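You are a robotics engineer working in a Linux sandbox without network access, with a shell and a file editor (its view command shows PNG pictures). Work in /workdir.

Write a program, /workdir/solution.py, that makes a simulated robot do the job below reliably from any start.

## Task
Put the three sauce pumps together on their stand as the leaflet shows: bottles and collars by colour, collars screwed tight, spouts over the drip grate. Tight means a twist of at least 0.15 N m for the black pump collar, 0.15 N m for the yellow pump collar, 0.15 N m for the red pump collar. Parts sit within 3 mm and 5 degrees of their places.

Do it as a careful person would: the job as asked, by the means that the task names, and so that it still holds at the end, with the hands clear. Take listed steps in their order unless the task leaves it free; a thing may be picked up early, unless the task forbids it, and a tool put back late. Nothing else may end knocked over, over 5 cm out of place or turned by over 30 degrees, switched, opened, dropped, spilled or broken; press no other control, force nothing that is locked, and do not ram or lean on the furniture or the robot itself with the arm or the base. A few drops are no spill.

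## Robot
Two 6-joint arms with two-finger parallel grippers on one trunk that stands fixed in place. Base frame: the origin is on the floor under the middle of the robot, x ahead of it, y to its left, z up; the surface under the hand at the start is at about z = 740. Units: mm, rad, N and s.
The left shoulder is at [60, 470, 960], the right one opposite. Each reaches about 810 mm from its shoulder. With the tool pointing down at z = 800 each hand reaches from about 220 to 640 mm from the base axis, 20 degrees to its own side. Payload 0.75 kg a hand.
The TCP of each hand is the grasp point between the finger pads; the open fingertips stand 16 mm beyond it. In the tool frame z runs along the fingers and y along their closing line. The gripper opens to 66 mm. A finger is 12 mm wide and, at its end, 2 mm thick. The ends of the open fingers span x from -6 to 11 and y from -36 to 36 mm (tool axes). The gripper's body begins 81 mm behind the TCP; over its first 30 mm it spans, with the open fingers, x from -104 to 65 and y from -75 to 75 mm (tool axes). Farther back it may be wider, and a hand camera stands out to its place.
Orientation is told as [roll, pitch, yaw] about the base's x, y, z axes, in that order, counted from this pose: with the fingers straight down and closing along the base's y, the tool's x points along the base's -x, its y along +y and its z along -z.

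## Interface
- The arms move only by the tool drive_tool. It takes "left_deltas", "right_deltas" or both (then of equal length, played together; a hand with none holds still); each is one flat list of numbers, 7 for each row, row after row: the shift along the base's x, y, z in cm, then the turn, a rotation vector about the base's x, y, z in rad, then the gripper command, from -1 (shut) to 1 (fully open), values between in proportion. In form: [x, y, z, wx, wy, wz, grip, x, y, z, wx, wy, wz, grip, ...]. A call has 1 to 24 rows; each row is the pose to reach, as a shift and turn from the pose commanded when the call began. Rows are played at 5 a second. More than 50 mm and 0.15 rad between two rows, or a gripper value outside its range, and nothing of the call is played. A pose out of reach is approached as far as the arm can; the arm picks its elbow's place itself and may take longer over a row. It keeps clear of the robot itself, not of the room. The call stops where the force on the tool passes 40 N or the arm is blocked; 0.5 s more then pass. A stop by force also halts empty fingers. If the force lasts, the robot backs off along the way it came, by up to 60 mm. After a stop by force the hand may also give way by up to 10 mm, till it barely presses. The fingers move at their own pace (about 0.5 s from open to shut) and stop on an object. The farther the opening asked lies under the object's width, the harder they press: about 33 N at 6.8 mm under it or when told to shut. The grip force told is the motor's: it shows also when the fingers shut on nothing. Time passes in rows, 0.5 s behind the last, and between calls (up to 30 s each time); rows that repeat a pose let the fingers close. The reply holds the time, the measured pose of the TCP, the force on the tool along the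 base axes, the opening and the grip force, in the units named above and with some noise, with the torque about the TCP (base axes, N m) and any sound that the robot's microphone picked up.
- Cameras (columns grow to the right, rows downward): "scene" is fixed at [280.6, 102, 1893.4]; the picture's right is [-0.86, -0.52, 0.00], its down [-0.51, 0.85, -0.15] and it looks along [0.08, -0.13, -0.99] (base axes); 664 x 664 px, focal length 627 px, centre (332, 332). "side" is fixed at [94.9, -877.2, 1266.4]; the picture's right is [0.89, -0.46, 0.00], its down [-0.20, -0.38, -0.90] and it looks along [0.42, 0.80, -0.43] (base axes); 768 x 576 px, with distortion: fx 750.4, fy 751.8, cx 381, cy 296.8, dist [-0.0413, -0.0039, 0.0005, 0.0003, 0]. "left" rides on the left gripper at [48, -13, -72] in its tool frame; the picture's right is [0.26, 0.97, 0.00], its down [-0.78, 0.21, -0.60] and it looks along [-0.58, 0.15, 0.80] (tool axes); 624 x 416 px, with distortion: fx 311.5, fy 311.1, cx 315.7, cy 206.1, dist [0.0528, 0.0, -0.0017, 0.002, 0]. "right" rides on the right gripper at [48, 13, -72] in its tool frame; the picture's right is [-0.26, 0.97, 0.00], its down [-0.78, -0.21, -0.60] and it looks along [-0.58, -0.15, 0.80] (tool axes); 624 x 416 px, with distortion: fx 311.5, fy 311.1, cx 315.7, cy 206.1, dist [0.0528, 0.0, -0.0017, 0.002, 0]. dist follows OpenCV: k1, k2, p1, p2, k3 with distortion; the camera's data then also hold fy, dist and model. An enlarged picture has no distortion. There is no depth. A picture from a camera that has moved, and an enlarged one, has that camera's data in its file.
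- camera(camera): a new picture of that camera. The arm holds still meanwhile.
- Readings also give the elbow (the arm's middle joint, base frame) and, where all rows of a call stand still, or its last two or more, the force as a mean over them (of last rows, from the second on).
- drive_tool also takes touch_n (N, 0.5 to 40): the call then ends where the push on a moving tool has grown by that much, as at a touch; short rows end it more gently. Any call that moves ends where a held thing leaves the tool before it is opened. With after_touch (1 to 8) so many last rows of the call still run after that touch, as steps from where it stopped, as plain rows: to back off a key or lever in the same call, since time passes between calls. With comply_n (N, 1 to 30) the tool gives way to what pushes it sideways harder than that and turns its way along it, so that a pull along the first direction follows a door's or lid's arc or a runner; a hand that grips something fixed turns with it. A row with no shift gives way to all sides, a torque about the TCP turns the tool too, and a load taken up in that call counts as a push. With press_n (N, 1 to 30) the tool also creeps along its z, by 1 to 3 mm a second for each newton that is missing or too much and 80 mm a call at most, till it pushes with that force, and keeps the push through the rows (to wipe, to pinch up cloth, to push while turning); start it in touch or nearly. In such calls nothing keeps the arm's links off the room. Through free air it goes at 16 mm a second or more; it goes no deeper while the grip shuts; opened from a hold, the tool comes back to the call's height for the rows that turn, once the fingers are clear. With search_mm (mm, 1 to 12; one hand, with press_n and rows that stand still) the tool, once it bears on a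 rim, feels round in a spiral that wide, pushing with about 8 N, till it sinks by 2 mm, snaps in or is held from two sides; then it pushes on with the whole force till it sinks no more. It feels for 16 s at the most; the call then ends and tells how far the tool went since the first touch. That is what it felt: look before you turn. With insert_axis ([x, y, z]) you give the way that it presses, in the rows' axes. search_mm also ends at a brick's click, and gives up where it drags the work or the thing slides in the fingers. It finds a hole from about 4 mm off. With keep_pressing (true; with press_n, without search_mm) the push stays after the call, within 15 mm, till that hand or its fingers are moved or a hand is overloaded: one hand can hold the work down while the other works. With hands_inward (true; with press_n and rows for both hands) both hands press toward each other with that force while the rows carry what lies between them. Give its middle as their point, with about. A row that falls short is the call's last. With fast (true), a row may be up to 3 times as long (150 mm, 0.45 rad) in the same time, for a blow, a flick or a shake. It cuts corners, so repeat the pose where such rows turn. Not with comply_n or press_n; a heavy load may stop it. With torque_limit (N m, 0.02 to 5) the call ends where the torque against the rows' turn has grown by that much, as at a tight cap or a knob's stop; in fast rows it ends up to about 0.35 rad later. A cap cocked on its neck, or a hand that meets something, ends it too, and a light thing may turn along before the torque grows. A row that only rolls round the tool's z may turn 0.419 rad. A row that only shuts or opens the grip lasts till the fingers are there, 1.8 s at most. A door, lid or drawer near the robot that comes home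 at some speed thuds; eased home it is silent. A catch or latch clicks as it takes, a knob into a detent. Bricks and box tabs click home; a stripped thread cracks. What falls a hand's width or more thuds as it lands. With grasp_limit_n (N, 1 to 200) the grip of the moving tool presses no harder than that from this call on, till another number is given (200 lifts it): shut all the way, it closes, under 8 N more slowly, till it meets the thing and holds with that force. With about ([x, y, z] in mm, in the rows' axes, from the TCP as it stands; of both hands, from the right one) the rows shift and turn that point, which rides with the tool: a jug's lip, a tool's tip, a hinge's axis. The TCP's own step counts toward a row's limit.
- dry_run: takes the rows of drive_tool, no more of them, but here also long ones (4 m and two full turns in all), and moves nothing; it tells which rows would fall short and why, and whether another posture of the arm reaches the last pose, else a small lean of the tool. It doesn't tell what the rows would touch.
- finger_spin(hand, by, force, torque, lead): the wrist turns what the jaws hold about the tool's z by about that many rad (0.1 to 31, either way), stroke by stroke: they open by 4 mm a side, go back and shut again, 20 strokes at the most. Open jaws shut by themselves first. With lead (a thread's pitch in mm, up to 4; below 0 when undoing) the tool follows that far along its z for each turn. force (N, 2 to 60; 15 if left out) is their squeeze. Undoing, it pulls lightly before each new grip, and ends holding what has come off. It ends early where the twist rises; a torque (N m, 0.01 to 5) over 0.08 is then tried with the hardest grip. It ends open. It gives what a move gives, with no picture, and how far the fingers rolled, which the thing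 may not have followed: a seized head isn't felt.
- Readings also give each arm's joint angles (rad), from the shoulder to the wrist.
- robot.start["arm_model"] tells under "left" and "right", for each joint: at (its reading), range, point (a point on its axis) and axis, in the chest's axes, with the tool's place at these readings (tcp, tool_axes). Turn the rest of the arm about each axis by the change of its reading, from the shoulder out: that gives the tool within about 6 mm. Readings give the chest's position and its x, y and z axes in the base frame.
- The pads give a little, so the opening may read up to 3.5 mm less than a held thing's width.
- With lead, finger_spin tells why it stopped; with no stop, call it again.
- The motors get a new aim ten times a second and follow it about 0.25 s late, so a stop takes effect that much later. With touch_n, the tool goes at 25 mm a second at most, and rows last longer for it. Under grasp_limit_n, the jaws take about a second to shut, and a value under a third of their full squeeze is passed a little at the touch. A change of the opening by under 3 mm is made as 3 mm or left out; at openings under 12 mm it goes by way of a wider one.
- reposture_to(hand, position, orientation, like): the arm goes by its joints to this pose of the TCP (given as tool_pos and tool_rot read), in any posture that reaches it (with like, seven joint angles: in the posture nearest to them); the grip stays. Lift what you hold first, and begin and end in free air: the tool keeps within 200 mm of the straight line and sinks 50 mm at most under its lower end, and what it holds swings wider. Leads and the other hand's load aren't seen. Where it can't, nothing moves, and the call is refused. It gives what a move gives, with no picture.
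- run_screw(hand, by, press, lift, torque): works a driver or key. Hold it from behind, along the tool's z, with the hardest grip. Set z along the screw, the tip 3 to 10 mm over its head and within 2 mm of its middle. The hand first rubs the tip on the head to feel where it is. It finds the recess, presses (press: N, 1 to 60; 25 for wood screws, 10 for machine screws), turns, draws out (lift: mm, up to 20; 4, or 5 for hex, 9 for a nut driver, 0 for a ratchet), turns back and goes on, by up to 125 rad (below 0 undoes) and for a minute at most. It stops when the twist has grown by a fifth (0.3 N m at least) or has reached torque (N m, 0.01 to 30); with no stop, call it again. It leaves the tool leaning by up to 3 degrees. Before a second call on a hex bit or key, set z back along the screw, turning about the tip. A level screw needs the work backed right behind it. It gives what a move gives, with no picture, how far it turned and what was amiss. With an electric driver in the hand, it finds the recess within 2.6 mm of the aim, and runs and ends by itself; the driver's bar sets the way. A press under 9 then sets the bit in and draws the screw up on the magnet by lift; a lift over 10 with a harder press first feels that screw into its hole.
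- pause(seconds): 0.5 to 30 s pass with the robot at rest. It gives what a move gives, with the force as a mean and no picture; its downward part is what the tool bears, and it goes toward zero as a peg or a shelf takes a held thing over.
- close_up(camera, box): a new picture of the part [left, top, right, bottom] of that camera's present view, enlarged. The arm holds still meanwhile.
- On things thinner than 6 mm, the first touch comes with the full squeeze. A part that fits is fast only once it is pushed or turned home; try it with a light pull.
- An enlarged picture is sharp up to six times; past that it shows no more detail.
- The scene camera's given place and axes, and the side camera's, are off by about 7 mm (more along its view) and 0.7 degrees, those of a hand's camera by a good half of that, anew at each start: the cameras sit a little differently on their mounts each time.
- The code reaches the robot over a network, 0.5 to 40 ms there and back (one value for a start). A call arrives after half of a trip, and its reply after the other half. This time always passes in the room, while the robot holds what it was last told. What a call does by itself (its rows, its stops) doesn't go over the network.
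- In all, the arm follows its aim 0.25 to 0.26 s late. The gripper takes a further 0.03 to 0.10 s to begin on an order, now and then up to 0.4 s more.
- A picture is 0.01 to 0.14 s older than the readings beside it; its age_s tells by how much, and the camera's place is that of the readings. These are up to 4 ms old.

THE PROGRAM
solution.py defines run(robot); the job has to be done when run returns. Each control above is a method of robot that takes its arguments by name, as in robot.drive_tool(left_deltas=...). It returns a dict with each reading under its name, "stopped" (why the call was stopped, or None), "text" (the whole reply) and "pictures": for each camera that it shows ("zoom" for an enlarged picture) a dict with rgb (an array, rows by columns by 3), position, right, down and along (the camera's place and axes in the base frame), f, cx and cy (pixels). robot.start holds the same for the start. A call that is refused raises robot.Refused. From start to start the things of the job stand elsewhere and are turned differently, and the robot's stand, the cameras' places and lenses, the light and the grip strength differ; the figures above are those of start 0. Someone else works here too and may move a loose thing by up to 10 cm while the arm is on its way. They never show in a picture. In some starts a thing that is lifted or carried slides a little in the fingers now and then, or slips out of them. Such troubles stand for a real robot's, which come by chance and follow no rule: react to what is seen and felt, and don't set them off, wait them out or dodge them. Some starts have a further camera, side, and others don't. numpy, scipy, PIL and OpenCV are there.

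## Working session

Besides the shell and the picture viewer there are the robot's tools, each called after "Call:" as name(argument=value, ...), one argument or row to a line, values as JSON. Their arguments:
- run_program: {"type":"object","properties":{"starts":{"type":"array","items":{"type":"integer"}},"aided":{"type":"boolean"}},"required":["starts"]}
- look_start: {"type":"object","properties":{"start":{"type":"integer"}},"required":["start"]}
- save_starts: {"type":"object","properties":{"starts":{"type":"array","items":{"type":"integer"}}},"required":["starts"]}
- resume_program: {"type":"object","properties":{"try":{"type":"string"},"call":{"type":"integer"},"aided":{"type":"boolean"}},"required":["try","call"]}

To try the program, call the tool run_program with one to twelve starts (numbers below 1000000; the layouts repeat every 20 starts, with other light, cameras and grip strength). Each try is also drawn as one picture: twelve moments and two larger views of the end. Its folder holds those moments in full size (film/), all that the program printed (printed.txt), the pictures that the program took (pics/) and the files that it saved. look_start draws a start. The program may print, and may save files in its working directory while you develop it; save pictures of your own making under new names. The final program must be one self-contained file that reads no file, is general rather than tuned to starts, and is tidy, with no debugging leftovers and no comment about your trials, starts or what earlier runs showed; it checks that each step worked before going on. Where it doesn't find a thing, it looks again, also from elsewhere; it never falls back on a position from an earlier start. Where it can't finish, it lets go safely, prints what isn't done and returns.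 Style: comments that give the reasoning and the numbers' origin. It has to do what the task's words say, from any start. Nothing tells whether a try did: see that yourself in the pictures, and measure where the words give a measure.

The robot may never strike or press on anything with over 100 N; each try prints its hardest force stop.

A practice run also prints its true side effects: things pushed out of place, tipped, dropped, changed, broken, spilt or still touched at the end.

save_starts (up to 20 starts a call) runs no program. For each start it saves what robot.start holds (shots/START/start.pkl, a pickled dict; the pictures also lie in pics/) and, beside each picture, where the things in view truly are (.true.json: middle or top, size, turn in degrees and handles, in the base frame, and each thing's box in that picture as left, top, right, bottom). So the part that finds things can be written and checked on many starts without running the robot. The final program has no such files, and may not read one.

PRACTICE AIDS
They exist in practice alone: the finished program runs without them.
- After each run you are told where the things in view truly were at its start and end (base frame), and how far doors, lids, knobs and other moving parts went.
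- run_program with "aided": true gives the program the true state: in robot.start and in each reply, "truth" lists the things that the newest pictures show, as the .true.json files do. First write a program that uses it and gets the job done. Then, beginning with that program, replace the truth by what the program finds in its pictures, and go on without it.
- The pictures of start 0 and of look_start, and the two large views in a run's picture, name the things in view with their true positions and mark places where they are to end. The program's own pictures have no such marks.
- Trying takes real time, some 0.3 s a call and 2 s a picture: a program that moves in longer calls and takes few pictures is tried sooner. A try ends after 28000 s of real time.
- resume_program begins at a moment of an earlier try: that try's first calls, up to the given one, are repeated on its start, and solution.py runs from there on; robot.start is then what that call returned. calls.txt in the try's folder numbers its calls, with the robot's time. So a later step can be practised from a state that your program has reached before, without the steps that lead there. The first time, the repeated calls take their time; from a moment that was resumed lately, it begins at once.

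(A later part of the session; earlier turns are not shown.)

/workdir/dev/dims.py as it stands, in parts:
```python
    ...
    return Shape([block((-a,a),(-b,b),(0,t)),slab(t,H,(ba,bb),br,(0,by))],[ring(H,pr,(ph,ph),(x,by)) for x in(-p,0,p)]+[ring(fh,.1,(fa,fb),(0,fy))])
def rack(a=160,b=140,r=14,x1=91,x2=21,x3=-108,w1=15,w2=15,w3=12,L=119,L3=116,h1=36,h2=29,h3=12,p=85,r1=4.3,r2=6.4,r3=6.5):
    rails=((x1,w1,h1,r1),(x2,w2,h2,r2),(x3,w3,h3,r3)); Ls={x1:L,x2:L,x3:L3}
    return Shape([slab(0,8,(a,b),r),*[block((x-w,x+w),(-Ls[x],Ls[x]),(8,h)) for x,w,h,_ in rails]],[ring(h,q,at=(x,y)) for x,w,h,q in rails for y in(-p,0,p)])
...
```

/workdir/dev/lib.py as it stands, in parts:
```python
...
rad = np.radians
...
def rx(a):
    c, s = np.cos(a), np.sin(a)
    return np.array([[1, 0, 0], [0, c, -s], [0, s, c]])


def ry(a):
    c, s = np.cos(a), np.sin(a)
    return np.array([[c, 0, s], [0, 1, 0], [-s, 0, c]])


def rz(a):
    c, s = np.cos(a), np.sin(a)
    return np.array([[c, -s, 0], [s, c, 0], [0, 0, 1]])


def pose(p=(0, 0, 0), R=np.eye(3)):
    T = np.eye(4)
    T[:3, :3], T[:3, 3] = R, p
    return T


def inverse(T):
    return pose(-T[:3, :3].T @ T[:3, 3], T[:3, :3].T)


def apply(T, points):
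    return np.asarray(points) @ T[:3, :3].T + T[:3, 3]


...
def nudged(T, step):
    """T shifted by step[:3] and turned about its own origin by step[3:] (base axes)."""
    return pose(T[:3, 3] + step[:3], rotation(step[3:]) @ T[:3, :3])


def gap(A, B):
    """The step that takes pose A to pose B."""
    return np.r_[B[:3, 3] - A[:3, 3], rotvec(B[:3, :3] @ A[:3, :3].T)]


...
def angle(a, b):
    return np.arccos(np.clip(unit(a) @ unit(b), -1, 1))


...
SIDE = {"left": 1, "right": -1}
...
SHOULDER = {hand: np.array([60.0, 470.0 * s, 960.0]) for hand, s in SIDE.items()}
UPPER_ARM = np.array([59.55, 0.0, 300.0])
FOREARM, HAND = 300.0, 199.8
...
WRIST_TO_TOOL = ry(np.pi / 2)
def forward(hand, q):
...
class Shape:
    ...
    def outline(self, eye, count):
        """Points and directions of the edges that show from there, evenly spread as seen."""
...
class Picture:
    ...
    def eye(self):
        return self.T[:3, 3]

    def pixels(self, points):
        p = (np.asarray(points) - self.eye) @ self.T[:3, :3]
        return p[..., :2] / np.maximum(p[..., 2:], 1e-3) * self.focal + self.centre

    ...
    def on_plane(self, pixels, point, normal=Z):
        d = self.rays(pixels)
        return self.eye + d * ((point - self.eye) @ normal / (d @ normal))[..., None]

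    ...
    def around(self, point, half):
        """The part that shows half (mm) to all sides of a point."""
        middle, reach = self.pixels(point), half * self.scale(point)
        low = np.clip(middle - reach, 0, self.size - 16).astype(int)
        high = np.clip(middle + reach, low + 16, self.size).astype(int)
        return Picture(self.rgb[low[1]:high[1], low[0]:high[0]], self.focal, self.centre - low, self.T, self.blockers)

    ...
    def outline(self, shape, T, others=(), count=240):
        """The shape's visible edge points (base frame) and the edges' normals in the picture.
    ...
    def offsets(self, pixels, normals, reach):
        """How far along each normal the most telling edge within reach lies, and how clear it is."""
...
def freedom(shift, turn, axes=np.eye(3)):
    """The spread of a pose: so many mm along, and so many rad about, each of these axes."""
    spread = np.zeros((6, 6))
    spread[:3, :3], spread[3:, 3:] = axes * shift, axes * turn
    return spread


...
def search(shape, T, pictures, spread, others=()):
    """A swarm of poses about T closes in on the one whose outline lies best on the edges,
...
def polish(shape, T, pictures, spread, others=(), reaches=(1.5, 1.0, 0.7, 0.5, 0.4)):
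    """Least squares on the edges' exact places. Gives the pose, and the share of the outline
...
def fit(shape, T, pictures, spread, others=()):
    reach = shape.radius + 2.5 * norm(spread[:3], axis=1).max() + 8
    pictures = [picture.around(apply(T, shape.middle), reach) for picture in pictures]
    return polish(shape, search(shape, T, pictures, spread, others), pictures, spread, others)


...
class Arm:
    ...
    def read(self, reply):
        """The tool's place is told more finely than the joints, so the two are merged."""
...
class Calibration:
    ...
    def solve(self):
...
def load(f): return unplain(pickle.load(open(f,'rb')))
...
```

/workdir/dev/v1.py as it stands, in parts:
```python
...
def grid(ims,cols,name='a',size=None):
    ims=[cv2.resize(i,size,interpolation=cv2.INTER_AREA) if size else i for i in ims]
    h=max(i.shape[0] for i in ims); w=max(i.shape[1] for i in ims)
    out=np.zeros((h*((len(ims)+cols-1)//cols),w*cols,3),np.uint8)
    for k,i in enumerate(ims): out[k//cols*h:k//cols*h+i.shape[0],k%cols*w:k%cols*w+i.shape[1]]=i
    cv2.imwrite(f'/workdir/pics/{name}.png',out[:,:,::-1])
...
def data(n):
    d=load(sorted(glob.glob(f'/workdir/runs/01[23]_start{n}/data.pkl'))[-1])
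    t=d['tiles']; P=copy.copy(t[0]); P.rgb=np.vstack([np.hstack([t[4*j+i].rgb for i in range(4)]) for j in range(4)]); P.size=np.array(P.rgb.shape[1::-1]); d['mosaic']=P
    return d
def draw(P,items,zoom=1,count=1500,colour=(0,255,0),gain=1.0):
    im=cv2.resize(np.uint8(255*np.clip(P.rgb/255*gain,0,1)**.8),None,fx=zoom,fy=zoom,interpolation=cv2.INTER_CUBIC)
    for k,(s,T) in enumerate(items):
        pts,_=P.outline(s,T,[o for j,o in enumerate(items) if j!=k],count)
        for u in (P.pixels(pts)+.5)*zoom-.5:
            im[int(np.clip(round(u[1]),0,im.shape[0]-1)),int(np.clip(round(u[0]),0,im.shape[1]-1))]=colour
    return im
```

```bash
cd /workdir; sed -i 's/def rack(a=160,b=140,r=14,x1=91,x2=21,x3=-108,w1=15,w2=15,w3=12,L=119,L3=116,h1=36,h2=29,h3=12,p=85,r1=4.3,r2=6.4,r3=6.5)/def rack(a=160,b=140,r=15,x1=90,x2=20,x3=-109,w1=15,w2=15,w3=12.5,L=119,L3=116,h1=38,h2=30,h3=12,p=85,r1=4.3,r2=6.4,r3=6.6)/' dev/dims.py
cat > dev/an15.py <<'E'
from dims import *
RK={3:(462,-330,-1),14:(500,-345,-5),16:(545,-340,-4)}
for n in (3,14,16):
    d=data(n); M=d['mosaic']; flat=freedom([5,5,.01],[.0001,.0001,.02])
    objs={}
    for t in d['truth']:
        for name,f,h in (('bottle',bottle,51),('grate',grate,10.5),('stand',stand,17)):
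            if name in t['name'] and t['tilt']==0:
                T=pose(np.array(t['centre'])-Z*h,rz(rad(t['yaw']))); B,sh=fit(f(),T,[M],flat); objs[t['name']]=(f,T,B)
    best=max((fit(rack(),pose((RK[n][0]+dx,RK[n][1]+dy,740),rz(rad(RK[n][2]))),[M],freedom([12,12,.01],[.0001,.0001,.05])) for dx in(-20,0,20) for dy in (-20,0,20)),key=lambda r:r[1][0]); print(n,best[0][:3,3],best[1])
    objs['rack']=(rack,None,best[0]); shapes={k:v[0]() for k,v in objs.items()}
    obs=[]
    for i,P in enumerate(d['out']+[M]):
        for k,(f,T0,B) in objs.items():
            s=shapes[k]; others=[(shapes[j],v[2]) for j,v in objs.items() if j!=k]
            if len(P.outline(s,B,others,200)[0])<70: continue
            if P is M: Q=P.around(apply(B,s.middle),s.radius+20)
            else: Q=P
            T,sh=polish(s,search(s,B,[Q],freedom(4,.012),others),[Q],freedom(6,.03),others,reaches=(2,1.5,1,.7,.5))
            if sh[0]<(.6 if k!='rack' else .45): continue
            pts,nn=Q.outline(s,T,others,300); u=Q.pixels(pts); o,cl=Q.offsets(u,nn,1.5); g=(cl>.5)&(np.abs(o)<1.)
            obs.append((i if P is not M else -1,k,apply(inverse(T),pts[g]),nn[g],((u+nn*o[:,None])[g]-Q.centre)/Q.focal,Q.focal,sh[0]))
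    print(len(obs),[(o[0],o[1][:3],round(o[-1],2)) for o in obs][:0])
    pickle.dump((obs,{k:(v[1],v[2]) for k,v in objs.items()}),open(f'/tmp/obs{n}.pkl','wb'))
E
python3 dev/an15.py
cat > dev/an16.py <<'E'
from dims import *
def fk(hand,q,L):
    R=rz(q[0])@rx(L[6])@ry(q[1]); p=SHOULDER[hand]+L[3:6]+R@(UPPER_ARM*(1+L[0]/300))
    R=R@ry(q[2]-np.pi/2); p=p+R[:,0]*(FOREARM+L[1]); R=R@rx(q[3])@ry(q[4])@rx(q[5]); return pose(p+R[:,0]*HAND,R@WRIST_TO_TOOL)
def levers(hand,q):
    R=rz(q[0])@ry(q[1]); e=R@UPPER_ARM; a1=R[:,1]; R=R@ry(q[2]-np.pi/2); f=R[:,0]*300; a3=R[:,0]; R=R@rx(q[3]); a4=R[:,1]; h=(R@ry(q[4]))[:,0]*100
    tq=lambda a,v: a@np.cross(v,-Z)/300
    return np.array([tq(a1,e),tq(a1,f),tq(a1,h),tq(a3,h),tq(a4,h)])
names=['off']*6+['mount']*6+['len']*2+['x']+['base']*3+['tilt']+['sag']*7+['gear']*6+['f']+['sign']*2
sp=np.r_[.02,.02,.02,.04,.04,.04,[3]*3,[.006]*3,[3]*3,[5]*3,.01,[.03]*7,[.01]*6,.01,.02,.02]
def cam(hand,m,a,told):
    l=levers(hand,m); s=a[19:26]
    q=m+a[:6]+np.array([0,s[0]*l[0]+s[1]*l[1]+s[2]*l[2],s[3]*l[1]+s[4]*l[2],s[5]*l[3],s[6]*l[4],0])+a[26:32]*(m-[0,0,1.5,0,1,0])+np.array([0,0,0,a[33]*np.tanh(l[3]*30),a[34]*np.tanh(l[4]*30),0])
    return fk(hand,q,a[12:19])@nudged(told,a[6:12])
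for n in (3,14,16):
    d=data(n); obs,objs=pickle.load(open(f'/tmp/obs{n}.pkl','rb')); keys=list(objs); L=d['leaflet']; N=len(sp)
    def res(y,use,detail=False):
        x=np.zeros(len(S)); x[use]=y*S[use]
        arm={'left':x[9:9+N],'right':x[9+N:9+2*N]}; O={k:nudged(objs[k][1],x[9+2*N+6*i:][:6]) for i,k in enumerate(keys)}
        L.T=nudged(d['told'],x[3:9]); pl=d['middle']+X*x[2],rz(x[1])@ry(-1.1-x[0])@Z; out=[]
        for h,m,f,c,here,there in d['views']:
            p=apply(inverse(cam(h,m,arm[h],d['cal'][h][2])),L.on_plane(here,*pl)); out.append((p[:,:2]/p[:,2:]*f*(1+arm[h][32])+c-there).ravel())
        C={i:cam(P.hand,P.motors,arm[P.hand],d['cal'][P.hand][2]) for i,P in enumerate(d['out'])}; C[-1]=L.T
        o2=[]
        for i,k,pts,nn,u,f,_ in obs:
            p=apply(inverse(C[i])@O[k],pts[::3]); o2.append(((p[:,:2]/p[:,2:]*(1+(arm[d['out'][i].hand][32] if i>=0 else 0))-u[::3])*nn[::3]).sum(1)*f)
        if detail: return x,O,out,o2
        return np.concatenate(out+[o/np.sqrt(np.sqrt(1+np.mean(o**2)/1.))*.6 for o in o2]+[y*.5])
    S=np.r_[.2,.3,60,[7]*3,[.01]*3,sp,sp,np.tile([20,20,.3,.0005,.0005,.05],len(keys))]
    x0=np.zeros(len(S)); x0[:9]=d['x'][:9]; x0[9:21]=d['x'][9:21]; x0[9+N:21+N]=d['x'][21:]
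    for groups in ([],['sag'],['len'],['base'],['gear'],['f'],['sign'],['sag','len','base','tilt','gear','f','sign']):
        use=np.r_[[True]*9,np.tile([k in ['off','mount']+groups for k in names],2),[True]*6*len(keys)]
        r=least_squares(res,(x0/S)[use],args=(use,),max_nfev=10); x,O,a,b=res(r.x,use,True)
        rm=np.array([np.sqrt(np.mean(o**2)) for o in b]); hand=np.array([o[0]>=0 for o in obs])
        print(n,groups,'cost %.0f leaf %.2f hand med %.2f 80%% %.2f scene'%(r.cost,np.sqrt(np.mean(np.concatenate(a)**2)),np.median(rm[hand]),np.percentile(rm[hand],80)),rm[~hand],'stand',gap(objs['sauce stand'][0],O['sauce stand'])[:3])
        if not groups: x0=x
        if len(groups)!=1:
          for k in ['off']+groups: print('   ',k,*[np.array2string(x[o:o+N][np.array(names)==k]*(1 if k in('len','base') else 1000),precision=1) for o in (9,9+N)])
E
time python3 dev/an16.py
```

```text
3 [ 466.13 -340.29  740.  ] [np.float64(0.72)]
97 []
14 [ 508.25 -357.19  740.  ] [np.float64(0.645)]
44 []
16 [ 533.03 -366.64  740.  ] [np.float64(0.7)]
50 []
3 [] cost 952 leaf 0.28 hand med 0.75 80% 1.26 scene [0.71 0.85 0.89 0.57 0.97] stand [-1.33 -9.61 -1.54]
    off [  8.6   7.5 -14.  -71.7  -7.  -31.7] [  24.1    5.4    3.6 -123.1   27.1  -45. ]
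3 ['sag'] cost 901 leaf 0.26 hand med 0.69 80% 1.14 scene [0.71 0.82 0.87 0.61 0.89] stand [-0.84 -9.52 -1.58]
3 ['len'] cost 945 leaf 0.28 hand med 0.74 80% 1.30 scene [0.71 0.82 0.85 0.58 1.07] stand [-0.65 -9.36 -1.71]
3 ['base'] cost 943 leaf 0.26 hand med 0.74 80% 1.25 scene [0.67 0.86 0.94 0.61 0.95] stand [-2.22 -6.01 -0.9 ]
3 ['gear'] cost 920 leaf 0.25 hand med 0.71 80% 1.18 scene [0.59 0.78 0.85 0.63 1.12] stand [-1.24 -7.78 -1.63]
3 ['f'] cost 937 leaf 0.28 hand med 0.74 80% 1.28 scene [0.63 0.9  0.95 0.58 0.93] stand [-1.41 -9.68 -1.35]
3 ['sign'] cost 942 leaf 0.30 hand med 0.72 80% 1.19 scene [0.7  0.85 0.9  0.57 0.93] stand [-1.6  -9.74 -1.85]
3 ['sag', 'len', 'base', 'tilt', 'gear', 'f', 'sign'] cost 808 leaf 0.26 hand med 0.64 80% 1.09 scene [0.62 0.77 0.86 0.65 1.1 ] stand [-0.67 -5.22 -0.75]
    off [ 13.4   5.8  -2.6 -70.1  -7.1 -32.7] [  30.7    4.   -14.2 -122.3   26.   -44.4]
    sag [-9.8  3.2 -7.4 -9.3 12.9 23.2  4.8] [57.1  2.1 -2.3  6.8 12.6  3.1 -6.9]
    len [0.1 2.2] [1.2 0.7]
    base [-2.2  3.1  4.3] [-0.9  0.   4.9]
    tilt [-2.2] [-0.4]
    gear [ 0.3  8.4 -1.5  2.4  2.7 -0.2] [ -4.2 -50.9   3.7   2.2  -1.   -0.1]
    f [1.1] [4.]
    sign [-0.2  0.5] [2.3 0.8]
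14 [] cost 385 leaf 0.22 hand med 0.83 80% 1.36 scene [0.87 0.7  0.94 0.58 0.82] stand [ 6.06 -4.99  0.21]
    off [-20.4   3.6 -11.   34.1 -30.6  18.8] [-27.4  -6.9  -2.9  52.9  -2.  -11.8]
14 ['sag'] cost 359 leaf 0.17 hand med 0.74 80% 1.64 scene [1.01 0.63 0.88 0.63 0.89] stand [ 5.63 -5.66 -0.19]
14 ['len'] cost 381 leaf 0.22 hand med 0.81 80% 1.40 scene [0.94 0.66 0.89 0.61 0.89] stand [ 4.83 -7.53  0.19]
14 ['base'] cost 382 leaf 0.21 hand med 0.82 80% 1.37 scene [0.86 0.72 0.96 0.57 0.8 ] stand [ 6.7  -3.52  0.01]
14 ['gear'] cost 357 leaf 0.19 hand med 0.82 80% 1.31 scene [1.02 0.63 0.89 0.62 0.93] stand [ 3.83 -5.66 -0.23]
14 ['f'] cost 385 leaf 0.22 hand med 0.83 80% 1.36 scene [0.87 0.7  0.93 0.58 0.82] stand [ 6.04 -5.02  0.21]
14 ['sign'] cost 370 leaf 0.20 hand med 0.83 80% 1.34 scene [0.93 0.67 0.91 0.61 0.85] stand [ 5.36 -4.84 -0.11]
14 ['sag', 'len', 'base', 'tilt', 'gear', 'f', 'sign'] cost 325 leaf 0.15 hand med 0.78 80% 1.35 scene [1.   0.64 0.88 0.6  0.89] stand [ 6.49 -1.25 -0.38]
    off [-14.6  -6.6  10.2  33.9 -29.   18.3] [-16.7  -9.1 -11.4  51.   -5.1  -7.7]
    sag [-29.5  11.6   3.2 -18.    4.1  13.4  11.6] [-0.1  7.6 -1.   8.5 -0.8  5.4  3.2]
    len [ 0.4 -0.1] [0.7 0.5]
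    base [-0.4  0.9 -0.2] [ 1.4 -4.9  5.4]
    tilt [-1.6] [1.7]
    gear [ 2.1 27.  -1.  -2.5  2.6 -0.6] [ 1.  -2.2  0.2 -2.5 -1.6  0.7]
    f [-0.1] [-1.6]
    sign [-0.5 -1.1] [-0.3  2.6]
16 [] cost 197 leaf 0.17 hand med 0.55 80% 0.73 scene [0.57 1.11 0.94 1.13 0.5  1.36] stand [ 4.25 -3.52 -0.4 ]
    off [  2.2   4.3  -9.3 -28.5 -27.1  21.4] [ -1.2  -3.6   3.2 -17.7  -7.1  26.1]
16 ['sag'] cost 185 leaf 0.16 hand med 0.53 80% 0.65 scene [0.6  1.09 0.92 1.09 0.52 1.1 ] stand [ 4.14 -1.97 -0.5 ]
16 ['len'] cost 191 leaf 0.17 hand med 0.55 80% 0.67 scene [0.61 1.04 0.88 1.05 0.54 1.1 ] stand [ 5.81 -3.09 -0.51]
16 ['base'] cost 195 leaf 0.17 hand med 0.54 80% 0.73 scene [0.57 1.1  0.93 1.13 0.5  1.36] stand [ 3.51 -1.19 -0.05]
16 ['gear'] cost 184 leaf 0.13 hand med 0.55 80% 0.67 scene [0.64 1.06 0.89 1.03 0.55 1.09] stand [ 5.82 -3.9  -0.46]
16 ['f'] cost 196 leaf 0.17 hand med 0.55 80% 0.72 scene [0.56 1.11 0.94 1.14 0.5  1.37] stand [ 4.24 -3.54 -0.36]
16 ['sign'] cost 194 leaf 0.17 hand med 0.54 80% 0.70 scene [0.56 1.11 0.93 1.14 0.5  1.39] stand [ 3.83 -3.28 -0.29]
16 ['sag', 'len', 'base', 'tilt', 'gear', 'f', 'sign'] cost 169 leaf 0.14 hand med 0.52 80% 0.63 scene [0.63 1.   0.83 0.99 0.56 0.82] stand [ 5.26 -0.84 -0.14]
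    off [  6.8  -0.7  -3.7 -28.2 -25.   22.9] [  4.3   4.8  -2.5 -17.6  -8.1  26.1]
    sag [ 3.3 -1.5 -1.5 -4.  -2.5  3.5 -7.2] [13.3  0.7 -3.5 -3.4  4.8 -6.3  3.2]
    len [-0.3  0.7] [2.  0.1]
    base [-1.9  3.  -2.8] [-0.3 -1.5  2.9]
    tilt [-0.] [-0.3]
    gear [ 1.   0.2  1.3  2.7 -3.  -1.7] [ -2.3 -14.3   0.1  -0.5  -0.8   0.1]
    f [2.] [-1.1]
    sign [ 0.3 -1.1] [ 0.7 -0.4]
real	3m49.501s
user	4m11.414s
sys	0m0.323s
```

```bash
cd /workdir; python3 - <<'E'
s=open('dev/an16.py').read()
i=s.index("    for groups in")
s=s[:i]+'''    allobs=obs; allviews=d['views']
    def evaluate(x,label):
        global obs
        obs=allobs; use=np.zeros(len(S),bool); use[9+2*N:]=True
        Sx=S.copy(); Sx[9+2*N:]=np.tile([20,20,20,.02,.02,.05],len(keys))
        base=x.copy()
        C={i:cam(P.hand,P.motors,x[9:9+N] if P.hand=='left' else x[9+N:9+2*N],d['cal'][P.hand][2]) for i,P in enumerate(d['out'])}; C[-1]=nudged(d['told'],x[3:9])
        rep=[]
        for k in ('sauce stand','rack'):
            mine=[o for o in allobs if o[1]==k]
            def r(y,sel): 
                out=[]
                for i,_,pts,nn,u,f,_ in sel:
                    p=apply(inverse(C[i])@nudged(objs[k][1],y),pts); out.append(((p[:,:2]/p[:,2:]-u)*nn).sum(1)*p[:,2])
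                return out
            hv=[o for o in mine if o[0]>=0]
            y=least_squares(lambda y:np.concatenate(r(y,hv)),np.zeros(6),loss='cauchy',f_scale=.7).x
            rm=[np.sqrt(np.mean(o**2)) for o in r(y,hv)]
            T=nudged(objs[k][1],y)
            rep.append(f"{k[-5:]} n{len(hv)} mm {np.median(rm):.2f} 80% {np.percentile(rm,80):.2f} scene {np.sqrt(np.mean(r(y,[o for o in mine if o[0]<0])[0]**2)):.2f} z {T[2,3]:.1f} tilt {np.degrees(angle(T[:3,2],Z)):.2f}")
        print(n,label,' | '.join(rep))
    evaluate(x0,'leaflet only')
    use=np.r_[[True]*9,np.tile([k in ['off','mount'] for k in names],2),[True]*6*len(keys)]
    for cnt in (2,4,30):
        sel=[]
        for h in SIDE:
            ids=sorted({o[0] for o in allobs if o[0]>=0 and o[1]=='sauce stand' and d['out'][o[0]].hand==h}); sel+=[ids[int(j)] for j in np.linspace(0,len(ids)-1,min(cnt,len(ids)))]
        obs=[o for o in allobs if o[0] in sel+[-1] and o[1] in ('sauce stand','rack')]
        r=least_squares(res,(x0/S)[use],args=(use,),max_nfev=6); evaluate(res(r.x,use,True)[0],f'{cnt} views')
'''
open('dev/an17.py','w').write(s)
E
time python3 dev/an17.py
```

```text
3 leaflet only stand n45 mm 0.87 80% 1.41 scene 1.78 z 738.0 tilt 0.34 | rack n16 mm 1.51 80% 1.92 scene 1.32 z 736.6 tilt 1.11
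3 2 views stand n45 mm 0.80 80% 1.16 scene 0.50 z 739.3 tilt 0.42 | rack n16 mm 1.22 80% 1.53 scene 0.61 z 737.8 tilt 1.08
3 4 views stand n45 mm 0.65 80% 1.01 scene 0.49 z 739.2 tilt 0.49 | rack n16 mm 1.06 80% 1.45 scene 0.62 z 737.5 tilt 1.07
3 30 views stand n45 mm 0.60 80% 0.92 scene 0.39 z 739.0 tilt 0.48 | rack n16 mm 0.95 80% 1.21 scene 0.67 z 737.4 tilt 1.07
14 leaflet only stand n22 mm 1.23 80% 1.69 scene 1.10 z 742.0 tilt 0.76 | rack n4 mm 1.55 80% 2.21 scene 3.08 z 741.4 tilt 0.64
14 2 views stand n22 mm 1.15 80% 1.71 scene 1.05 z 742.0 tilt 0.79 | rack n4 mm 1.53 80% 2.09 scene 2.84 z 741.3 tilt 0.63
14 4 views stand n22 mm 0.89 80% 1.83 scene 0.63 z 740.6 tilt 0.65 | rack n4 mm 1.27 80% 1.77 scene 1.26 z 740.3 tilt 0.57
14 30 views stand n22 mm 0.94 80% 1.66 scene 0.48 z 740.0 tilt 0.58 | rack n4 mm 1.37 80% 1.96 scene 1.26 z 739.3 tilt 0.42
16 leaflet only stand n20 mm 0.59 80% 0.75 scene 1.62 z 738.9 tilt 0.13 | rack n10 mm 0.63 80% 1.01 scene 1.60 z 739.1 tilt 0.16
16 2 views stand n20 mm 0.54 80% 0.66 scene 0.48 z 739.2 tilt 0.07 | rack n10 mm 0.50 80% 0.93 scene 1.32 z 739.3 tilt 0.14
16 4 views stand n20 mm 0.52 80% 0.65 scene 0.36 z 739.4 tilt 0.07 | rack n10 mm 0.49 80% 0.95 scene 1.25 z 739.3 tilt 0.14
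16 30 views stand n20 mm 0.45 80% 0.58 scene 0.25 z 739.4 tilt 0.08 | rack n10 mm 0.49 80% 0.94 scene 1.16 z 739.1 tilt 0.16
real	0m50.243s
user	0m56.983s
sys	0m0.209s
```

```bash
cd /workdir; cat > dev/an18.py <<'E'
from dims import *
def chain(hand,q):
    out=[]; R=np.eye(3); p=SHOULDER[hand]; out.append((p,R))
    R=rz(q[0]); out.append((p,R)); R=R@ry(q[1]); out.append((p,R)); p=p+R@UPPER_ARM; R=R@ry(q[2]-np.pi/2); out.append((p,R)); p=p+R[:,0]*300
    R=R@rx(q[3]); out.append((p,R)); R=R@ry(q[4]); out.append((p,R)); R=R@rx(q[5]); out.append((p,R)); return out
AX=[2,1,1,0,1,0]; C0=np.array([450,0,750.])
def rot(p,a): return np.r_[np.cross(a,C0-p),a]
def tr(a): return np.r_[a,0,0,0]
def basis(hand,q,cam):
    c=chain(hand,q); J=[rot(c[j+1][0],c[j+1][1][:,AX[j]]) for j in range(6)]; B={}
    B['off']=[j*.05 for j in J]
    B['mount']=[tr(a)*4 for a in cam[:3,:3].T]+[rot(cam[:3,3],a)*.008 for a in cam[:3,:3].T]
    B['baserot']=[rot(c[0][0],a)*.02 for a in (X,Y)]
    B['base']=[tr(a)*5 for a in (X,Y,Z)]
    B['len']=[tr(a)*3 for k in (1,2,3,4,5) for a in c[k][1].T]
    B['axes']=[rot(c[k][0],a)*.01 for k in (1,2,3,4,5) for a in c[k][1].T]
    B['sin']=[J[j]*f(q[j])*.02 for j in range(6) for f in (np.sin,np.cos)]
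    B['sin2']=[J[j]*f(2*q[j])*.01 for j in range(6) for f in (np.sin,np.cos)]
    e=c[3][0]-c[2][0]; f=c[4][0]-c[3][0]; h=c[6][1][:,0]*100
    tq=lambda j,v: c[j+1][1][:,AX[j]]@np.cross(v,-Z)/300
    B['sag']=[J[1]*tq(1,e*1.6+f+h*.7)*.02,J[2]*tq(2,f+h*.7)*.02,J[3]*tq(3,h)*.05,J[4]*tq(4,h)*.05]
    B['sign']=[J[3]*np.tanh(30*tq(3,h))*.02,J[4]*np.tanh(30*tq(4,h))*.02]
    return B
for n in (3,14,16):
    d=data(n); obs,objs=pickle.load(open(f'/tmp/obs{n}.pkl','rb')); keys=list(objs); L=d['leaflet']; x=d['x']
    L.T=d['cal']['scene']; pl=d['middle']+X*x[2],rz(x[1])@ry(-1.1-x[0])@Z
    V=[]
    def add(hand,m,key,pts,nn,u,f,w):
        cam=forward(hand,m+d['cal'][hand][0])@d['cal'][hand][1] if hand else L.T
        pr=lambda P:((lambda p:p[:,:2]/p[:,2:])(apply(inverse(cam),P))*nn).sum(1)*f
        r=(u*nn).sum(1)*f-pr(pts); s=np.column_stack([(pr(pts+.01*a)-pr(pts))*100 for a in np.eye(3)])
        V.append((hand,basis(hand,m+d['cal'][hand][0],cam) if hand else None,key,np.hstack([s,np.cross(pts-C0,s)]),r,w,pts))
    for h,m,f,c,here,there in d['views']:
        P=L.on_plane(here,*pl); add(h,m,'leaf',np.vstack([P,P]),np.repeat(np.eye(2),len(P),0),np.vstack([(there-c)/f]*2),f,1.5)
    for i,k,pts,nn,u,f,sh in obs:
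        if i>=0: add(d['out'][i].hand,d['out'][i].motors,k,apply(objs[k][1],pts),nn,u,f,.4)
    own=[np.sqrt(np.mean((v[4]-v[3]@np.linalg.lstsq(v[3],v[4],rcond=None)[0])**2)) for v in V]
    print(n,'own leaf %.2f obj %.2f'%(np.median(own[:12]),np.median(own[12:])))
    K=['leaf']+keys
    for g in ([],['baserot'],['baserot','base'],['len'],['axes'],['sin'],['sin2'],['sag'],['sign'],['baserot','base','len','axes','sin','sin2','sag','sign']):
        g=['off','mount']+g; A=[]
        for hand,B,key,J,r,w,pts in V:
            M=-J@np.array(sum((B[k] for k in g),[])).T; O=np.zeros((len(r),6*len(K)))
            O[:,6*K.index(key):][:,:6]=J*[30,30,30,.05,.05,.05]
            A.append(np.hstack([M*(hand=='left'),M*(hand=='right'),O]))
        ws=np.ones(len(V))
        for it in range(4):
            N=np.eye(A[0].shape[1])+sum(a.T@a*(v[5]*w)**2 for a,v,w in zip(A,V,ws)); b=sum(a.T@v[4]*(v[5]*w)**2 for a,v,w in zip(A,V,ws)); y=np.linalg.solve(N,b)
            rm=np.array([np.sqrt(np.mean((v[4]-a@y)**2)) for a,v in zip(A,V)]); ex=np.sqrt(np.maximum(rm**2-np.array(own)**2,0)); ws=1/np.sqrt(1+(ex/.4)**2)
        o=y[-6*len(K):].reshape(-1,6)*[30,30,30,.05,.05,.05]
        print('  ',g[2:],'excess leaf %.3f obj med %.2f 80%% %.2f'%(np.sqrt(np.mean(ex[:12]**2)),np.median(ex[12:]),np.percentile(ex[12:],80)),'tilt',np.degrees(o[1,3:5]),np.degrees(o[-1,3:5]))
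E
time python3 dev/an18.py
```

```text
3 own leaf 0.07 obj 0.36
   [] excess leaf 0.238 obj med 0.54 80% 1.15 tilt [0.41 0.23] [1.   0.43]
   ['baserot'] excess leaf 0.201 obj med 0.48 80% 1.04 tilt [0.19 0.14] [0.84 0.25]
   ['baserot', 'base'] excess leaf 0.201 obj med 0.47 80% 1.05 tilt [0.18 0.14] [0.84 0.25]
   ['len'] excess leaf 0.166 obj med 0.48 80% 1.04 tilt [0.43 0.13] [1.1  0.28]
   ['axes'] excess leaf 0.172 obj med 0.52 80% 1.13 tilt [0.43 0.23] [0.94 0.48]
   ['sin'] excess leaf 0.172 obj med 0.46 80% 1.02 tilt [0.52 0.25] [1.05 0.39]
   ['sin2'] excess leaf 0.166 obj med 0.51 80% 1.01 tilt [0.46 0.23] [1.11 0.37]
   ['sag'] excess leaf 0.211 obj med 0.51 80% 1.18 tilt [0.4  0.27] [0.98 0.47]
   ['sign'] excess leaf 0.243 obj med 0.51 80% 1.12 tilt [0.42 0.3 ] [0.95 0.48]
   ['baserot', 'base', 'len', 'axes', 'sin', 'sin2', 'sag', 'sign'] excess leaf 0.070 obj med 0.40 80% 0.74 tilt [0.21 0.04] [0.71 0.26]
14 own leaf 0.07 obj 0.36
   [] excess leaf 0.169 obj med 0.61 80% 1.19 tilt [-0.73 -0.46] [ 0.43 -0.55]
   ['baserot'] excess leaf 0.156 obj med 0.60 80% 1.23 tilt [-0.32 -0.6 ] [ 0.85 -0.66]
   ['baserot', 'base'] excess leaf 0.155 obj med 0.59 80% 1.23 tilt [-0.44 -0.61] [ 0.73 -0.67]
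   ['len'] excess leaf 0.143 obj med 0.60 80% 1.15 tilt [-0.77 -0.5 ] [ 0.34 -0.48]
   ['axes'] excess leaf 0.132 obj med 0.60 80% 1.26 tilt [-0.62 -0.51] [ 0.56 -0.62]
   ['sin'] excess leaf 0.112 obj med 0.55 80% 1.21 tilt [-0.5  -0.29] [ 0.59 -0.29]
   ['sin2'] excess leaf 0.108 obj med 0.61 80% 1.08 tilt [-0.63 -0.43] [ 0.48 -0.44]
   ['sag'] excess leaf 0.131 obj med 0.59 80% 1.29 tilt [-0.63 -0.26] [ 0.5  -0.29]
   ['sign'] excess leaf 0.167 obj med 0.63 80% 1.15 tilt [-0.68 -0.39] [ 0.43 -0.44]
   ['baserot', 'base', 'len', 'axes', 'sin', 'sin2', 'sag', 'sign'] excess leaf 0.056 obj med 0.37 80% 1.02 tilt [-0.54 -0.44] [ 0.67 -0.66]
16 own leaf 0.06 obj 0.34
   [] excess leaf 0.127 obj med 0.32 80% 0.62 tilt [-0.11 -0.02] [-0.04  0.17]
   ['baserot'] excess leaf 0.124 obj med 0.33 80% 0.62 tilt [-0.05  0.02] [0.03 0.21]
   ['baserot', 'base'] excess leaf 0.124 obj med 0.33 80% 0.62 tilt [-0.07  0.03] [0.01 0.22]
   ['len'] excess leaf 0.101 obj med 0.32 80% 0.53 tilt [-0.13 -0.01] [-0.02  0.17]
   ['axes'] excess leaf 0.078 obj med 0.30 80% 0.51 tilt [-0.13 -0.05] [-0.09  0.14]
   ['sin'] excess leaf 0.084 obj med 0.32 80% 0.56 tilt [-0.04 -0.07] [0.02 0.12]
   ['sin2'] excess leaf 0.075 obj med 0.34 80% 0.57 tilt [-0.07 -0.06] [0.02 0.13]
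   ['sag'] excess leaf 0.114 obj med 0.32 80% 0.59 tilt [-0.09 -0.02] [-0.03  0.16]
   ['sign'] excess leaf 0.120 obj med 0.31 80% 0.57 tilt [-0.13 -0.01] [-0.04  0.19]
   ['baserot', 'base', 'len', 'axes', 'sin', 'sin2', 'sag', 'sign'] excess leaf 0.036 obj med 0.24 80% 0.39 tilt [-0.03 -0.05] [-0.07  0.15]
real	0m1.552s
user	0m2.426s
sys	0m0.185s
```

```bash
cd /workdir; cat > dev/an19.py <<'E'
from dims import *
n=3; d=data(n); obs,objs=pickle.load(open(f'/tmp/obs{n}.pkl','rb')); ims=[]
for k,f in (('rack',rack),('sauce stand',stand)):
  s=f(); B=objs[k][1]
  for i,kk,pts,nn,u,ff,sh in obs:
    if kk==k and i>=0:
        P=d['out'][i]; T,sh=polish(s,search(s,B,[P],freedom(4,.012)),[P],freedom(6,.03),reaches=(2,1.5,1,.7,.5)); g=gap(B,T)
        print(k[-5:],i,P.hand[0],P.motors.round(1),g[:3].round(1),np.degrees(g[3:]).round(1),round(sh[0],2))
        if len(ims)<(2 if k=='rack' else 4) and i%3==0: ims.append(draw(P,[(s,T)],count=3000))
grid(ims,2,'a')
E
python3 dev/an19.py | awk 'NR<=16 || NR%2==0'
```

```text
rack 7 l [-0.6  0.3  1.9 -1.3  0.4 -2.2] [ 2.6  2.4 -3.8] [1.2 0.5 0.2] 0.69
rack 12 l [-0.8  0.5  1.4 -0.4  1.   0.2] [ 0.6  2.8 -3. ] [1.  0.1 0.3] 0.69
rack 26 l [-0.9  0.4  1.5  0.7  0.7  2.2] [ 2.8 -0.7 -5.5] [ 1.3 -0.1  0.3] 0.74
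rack 27 l [-1.2  0.6  1.4  0.9  0.9  1.7] [ 2.8  0.  -4.6] [ 0.9 -0.   0.3] 0.69
rack 30 r [-0.3  0.1  2.   1.   1.4  0.1] [-0.1  3.1 -2.4] [0.7 0.  0.2] 0.69
rack 31 r [-0.3  0.4  1.8  0.8  1.5 -0.4] [ 0.1  3.  -3.9] [ 0.2  0.  -0.2] 0.63
rack 32 r [-0.1  0.4  1.5  0.7  1.5  0.1] [-1.1  0.6 -2.9] [-1.2  0.4 -0.3] 0.7
rack 33 r [0.  0.4 1.6 0.7 1.4 0.6] [-0.1  2.8 -3.1] [0.6 0.2 0.1] 0.59
rack 34 r [0.2 0.3 1.7 0.3 1.2 0.4] [-2.2  4.  -1. ] [0.9 1.  0.5] 0.62
rack 35 r [0.4 0.4 1.5 0.1 1.3 0.2] [-0.1 -1.4 -3.9] [0.2 0.5 0.2] 0.67
rack 36 r [ 0.4  0.2  1.6  0.   1.4 -0.6] [-1.8 -3.7  0.1] [0.7 1.2 0.5] 0.66
rack 45 r [ 0.3  0.9  0.6 -0.1  2.  -0.8] [ 0.3  0.3 -0.6] [0.6 1.1 0.8] 0.58
rack 52 r [ 0.9  0.6  1.2 -0.2  0.8  2.7] [ 3.4 -0.9 -3.3] [0.4 0.4 0.4] 0.71
rack 53 r [1.  0.4 1.4 0.  1.  2.8] [ 3.   1.9 -2.4] [0.8 0.2 0.5] 0.69
rack 54 r [ 0.4 -0.1  2.2 -0.2  0.4  2.9] [-1.8  3.2 -2.4] [0.8 0.5 0.5] 0.65
rack 56 r [0.3 0.1 2.  0.6 0.7 1.8] [ 0.4  3.2 -2.7] [0.6 0.2 0.2] 0.55
stand 3 l [-0.5  0.7  1.  -0.5  1.3 -0.9] [ 0.9  1.9 -2.2] [ 0.  -0.1  0.1] 0.9
stand 5 l [-0.6  0.5  1.2 -0.5  1.1 -1.3] [ 1.3  1.9 -2.7] [ 0.1 -0.1  0.2] 0.91
stand 7 l [-0.6  0.3  1.9 -1.3  0.4 -2.2] [ 1.5  2.7 -2.7] [0.  0.5 0.1] 0.85
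stand 10 l [-0.1 -0.6  2.7 -0.7  0.4 -2.8] [ 5.6 -1.9 -4.1] [-0.3  0.2 -0.3] 0.86
stand 13 l [-0.9  0.4  1.4  0.4  1.1  1.1] [ 1.4  2.4 -3.1] [-0.2  0.4  0. ] 0.9
stand 17 l [-0.7  0.7  1.  -0.   1.1  2. ] [ 2.   2.1 -3.4] [-0.  -0.3  0.2] 0.93
stand 19 l [-0.7  0.8  0.8 -0.1  1.6  0.5] [ 1.1  2.4 -2.5] [-0.4  0.4  0.1] 0.85
stand 22 l [-1.1  0.9  0.7  0.5  1.7  0.9] [ 3.3  2.  -2.3] [-0.1 -0.6 -0.1] 0.98
stand 24 l [-1.   1.   0.6  0.4  1.3  2.9] [ 2.3  1.5 -2.7] [ 0.4 -0.4 -0. ] 0.9
stand 26 l [-0.9  0.4  1.5  0.7  0.7  2.2] [ 1.8  1.7 -3.1] [-0.1 -0.3  0. ] 0.86
stand 29 l [-0.5 -0.1  2.1  0.3  0.7  2.3] [ 4.   0.9 -3.6] [-0.1 -0.   0.1] 0.8
stand 31 r [-0.3  0.4  1.8  0.8  1.5 -0.4] [-2.3 -1.8  1. ] [0.5 0.5 0.1] 0.84
stand 37 r [ 0.6  0.4  1.4  0.3  0.9 -1.6] [ 1.3  2.6 -1.1] [0.5 0.3 0.4] 0.83
stand 39 r [ 0.8  0.3  1.7  0.   0.5 -2.7] [ 1.4  3.1 -0.7] [ 0.4 -0.   0.2] 0.77
stand 41 r [ 1.1  0.4  1.5 -0.4  0.8 -2.5] [ 1.3  4.5 -0.7] [ 0.4 -0.   0.3] 0.92
stand 43 r [ 0.9  0.9  0.8 -0.1  1.2 -1.2] [-0.6 -1.4 -7.7] [-0.1  0.9  0.6] 0.92
stand 46 r [ 0.3  0.7  1.2  0.8  1.4 -2. ] [ 2.   1.8 -2. ] [ 0.6 -1.6  0.2] 0.89
stand 48 r [0.6 0.9 0.8 0.6 1.4 0.9] [ -9.5  -5.2 -12.5] [-0.4  2.   0.6] 0.82
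stand 50 r [ 1.2  0.5  1.4 -0.4  1.   1.2] [ 4.7  1.3 -4.3] [0.3 0.7 0.6] 0.81
stand 52 r [ 0.9  0.6  1.2 -0.2  0.8  2.7] [ 0.3  3.  -1.2] [0.4 0.6 0.6] 0.84
stand 55 r [0.4 0.3 2.  1.4 0.5 2.7] [ 2.5  3.5 -1.3] [ 1.  -0.7  0.1] 0.86
stand 58 r [ 0.9  0.5  1.6 -0.9  0.5 -1.5] [ 0.6  2.6 -1.9] [ 0.2 -0.3  0.2] 0.84
```

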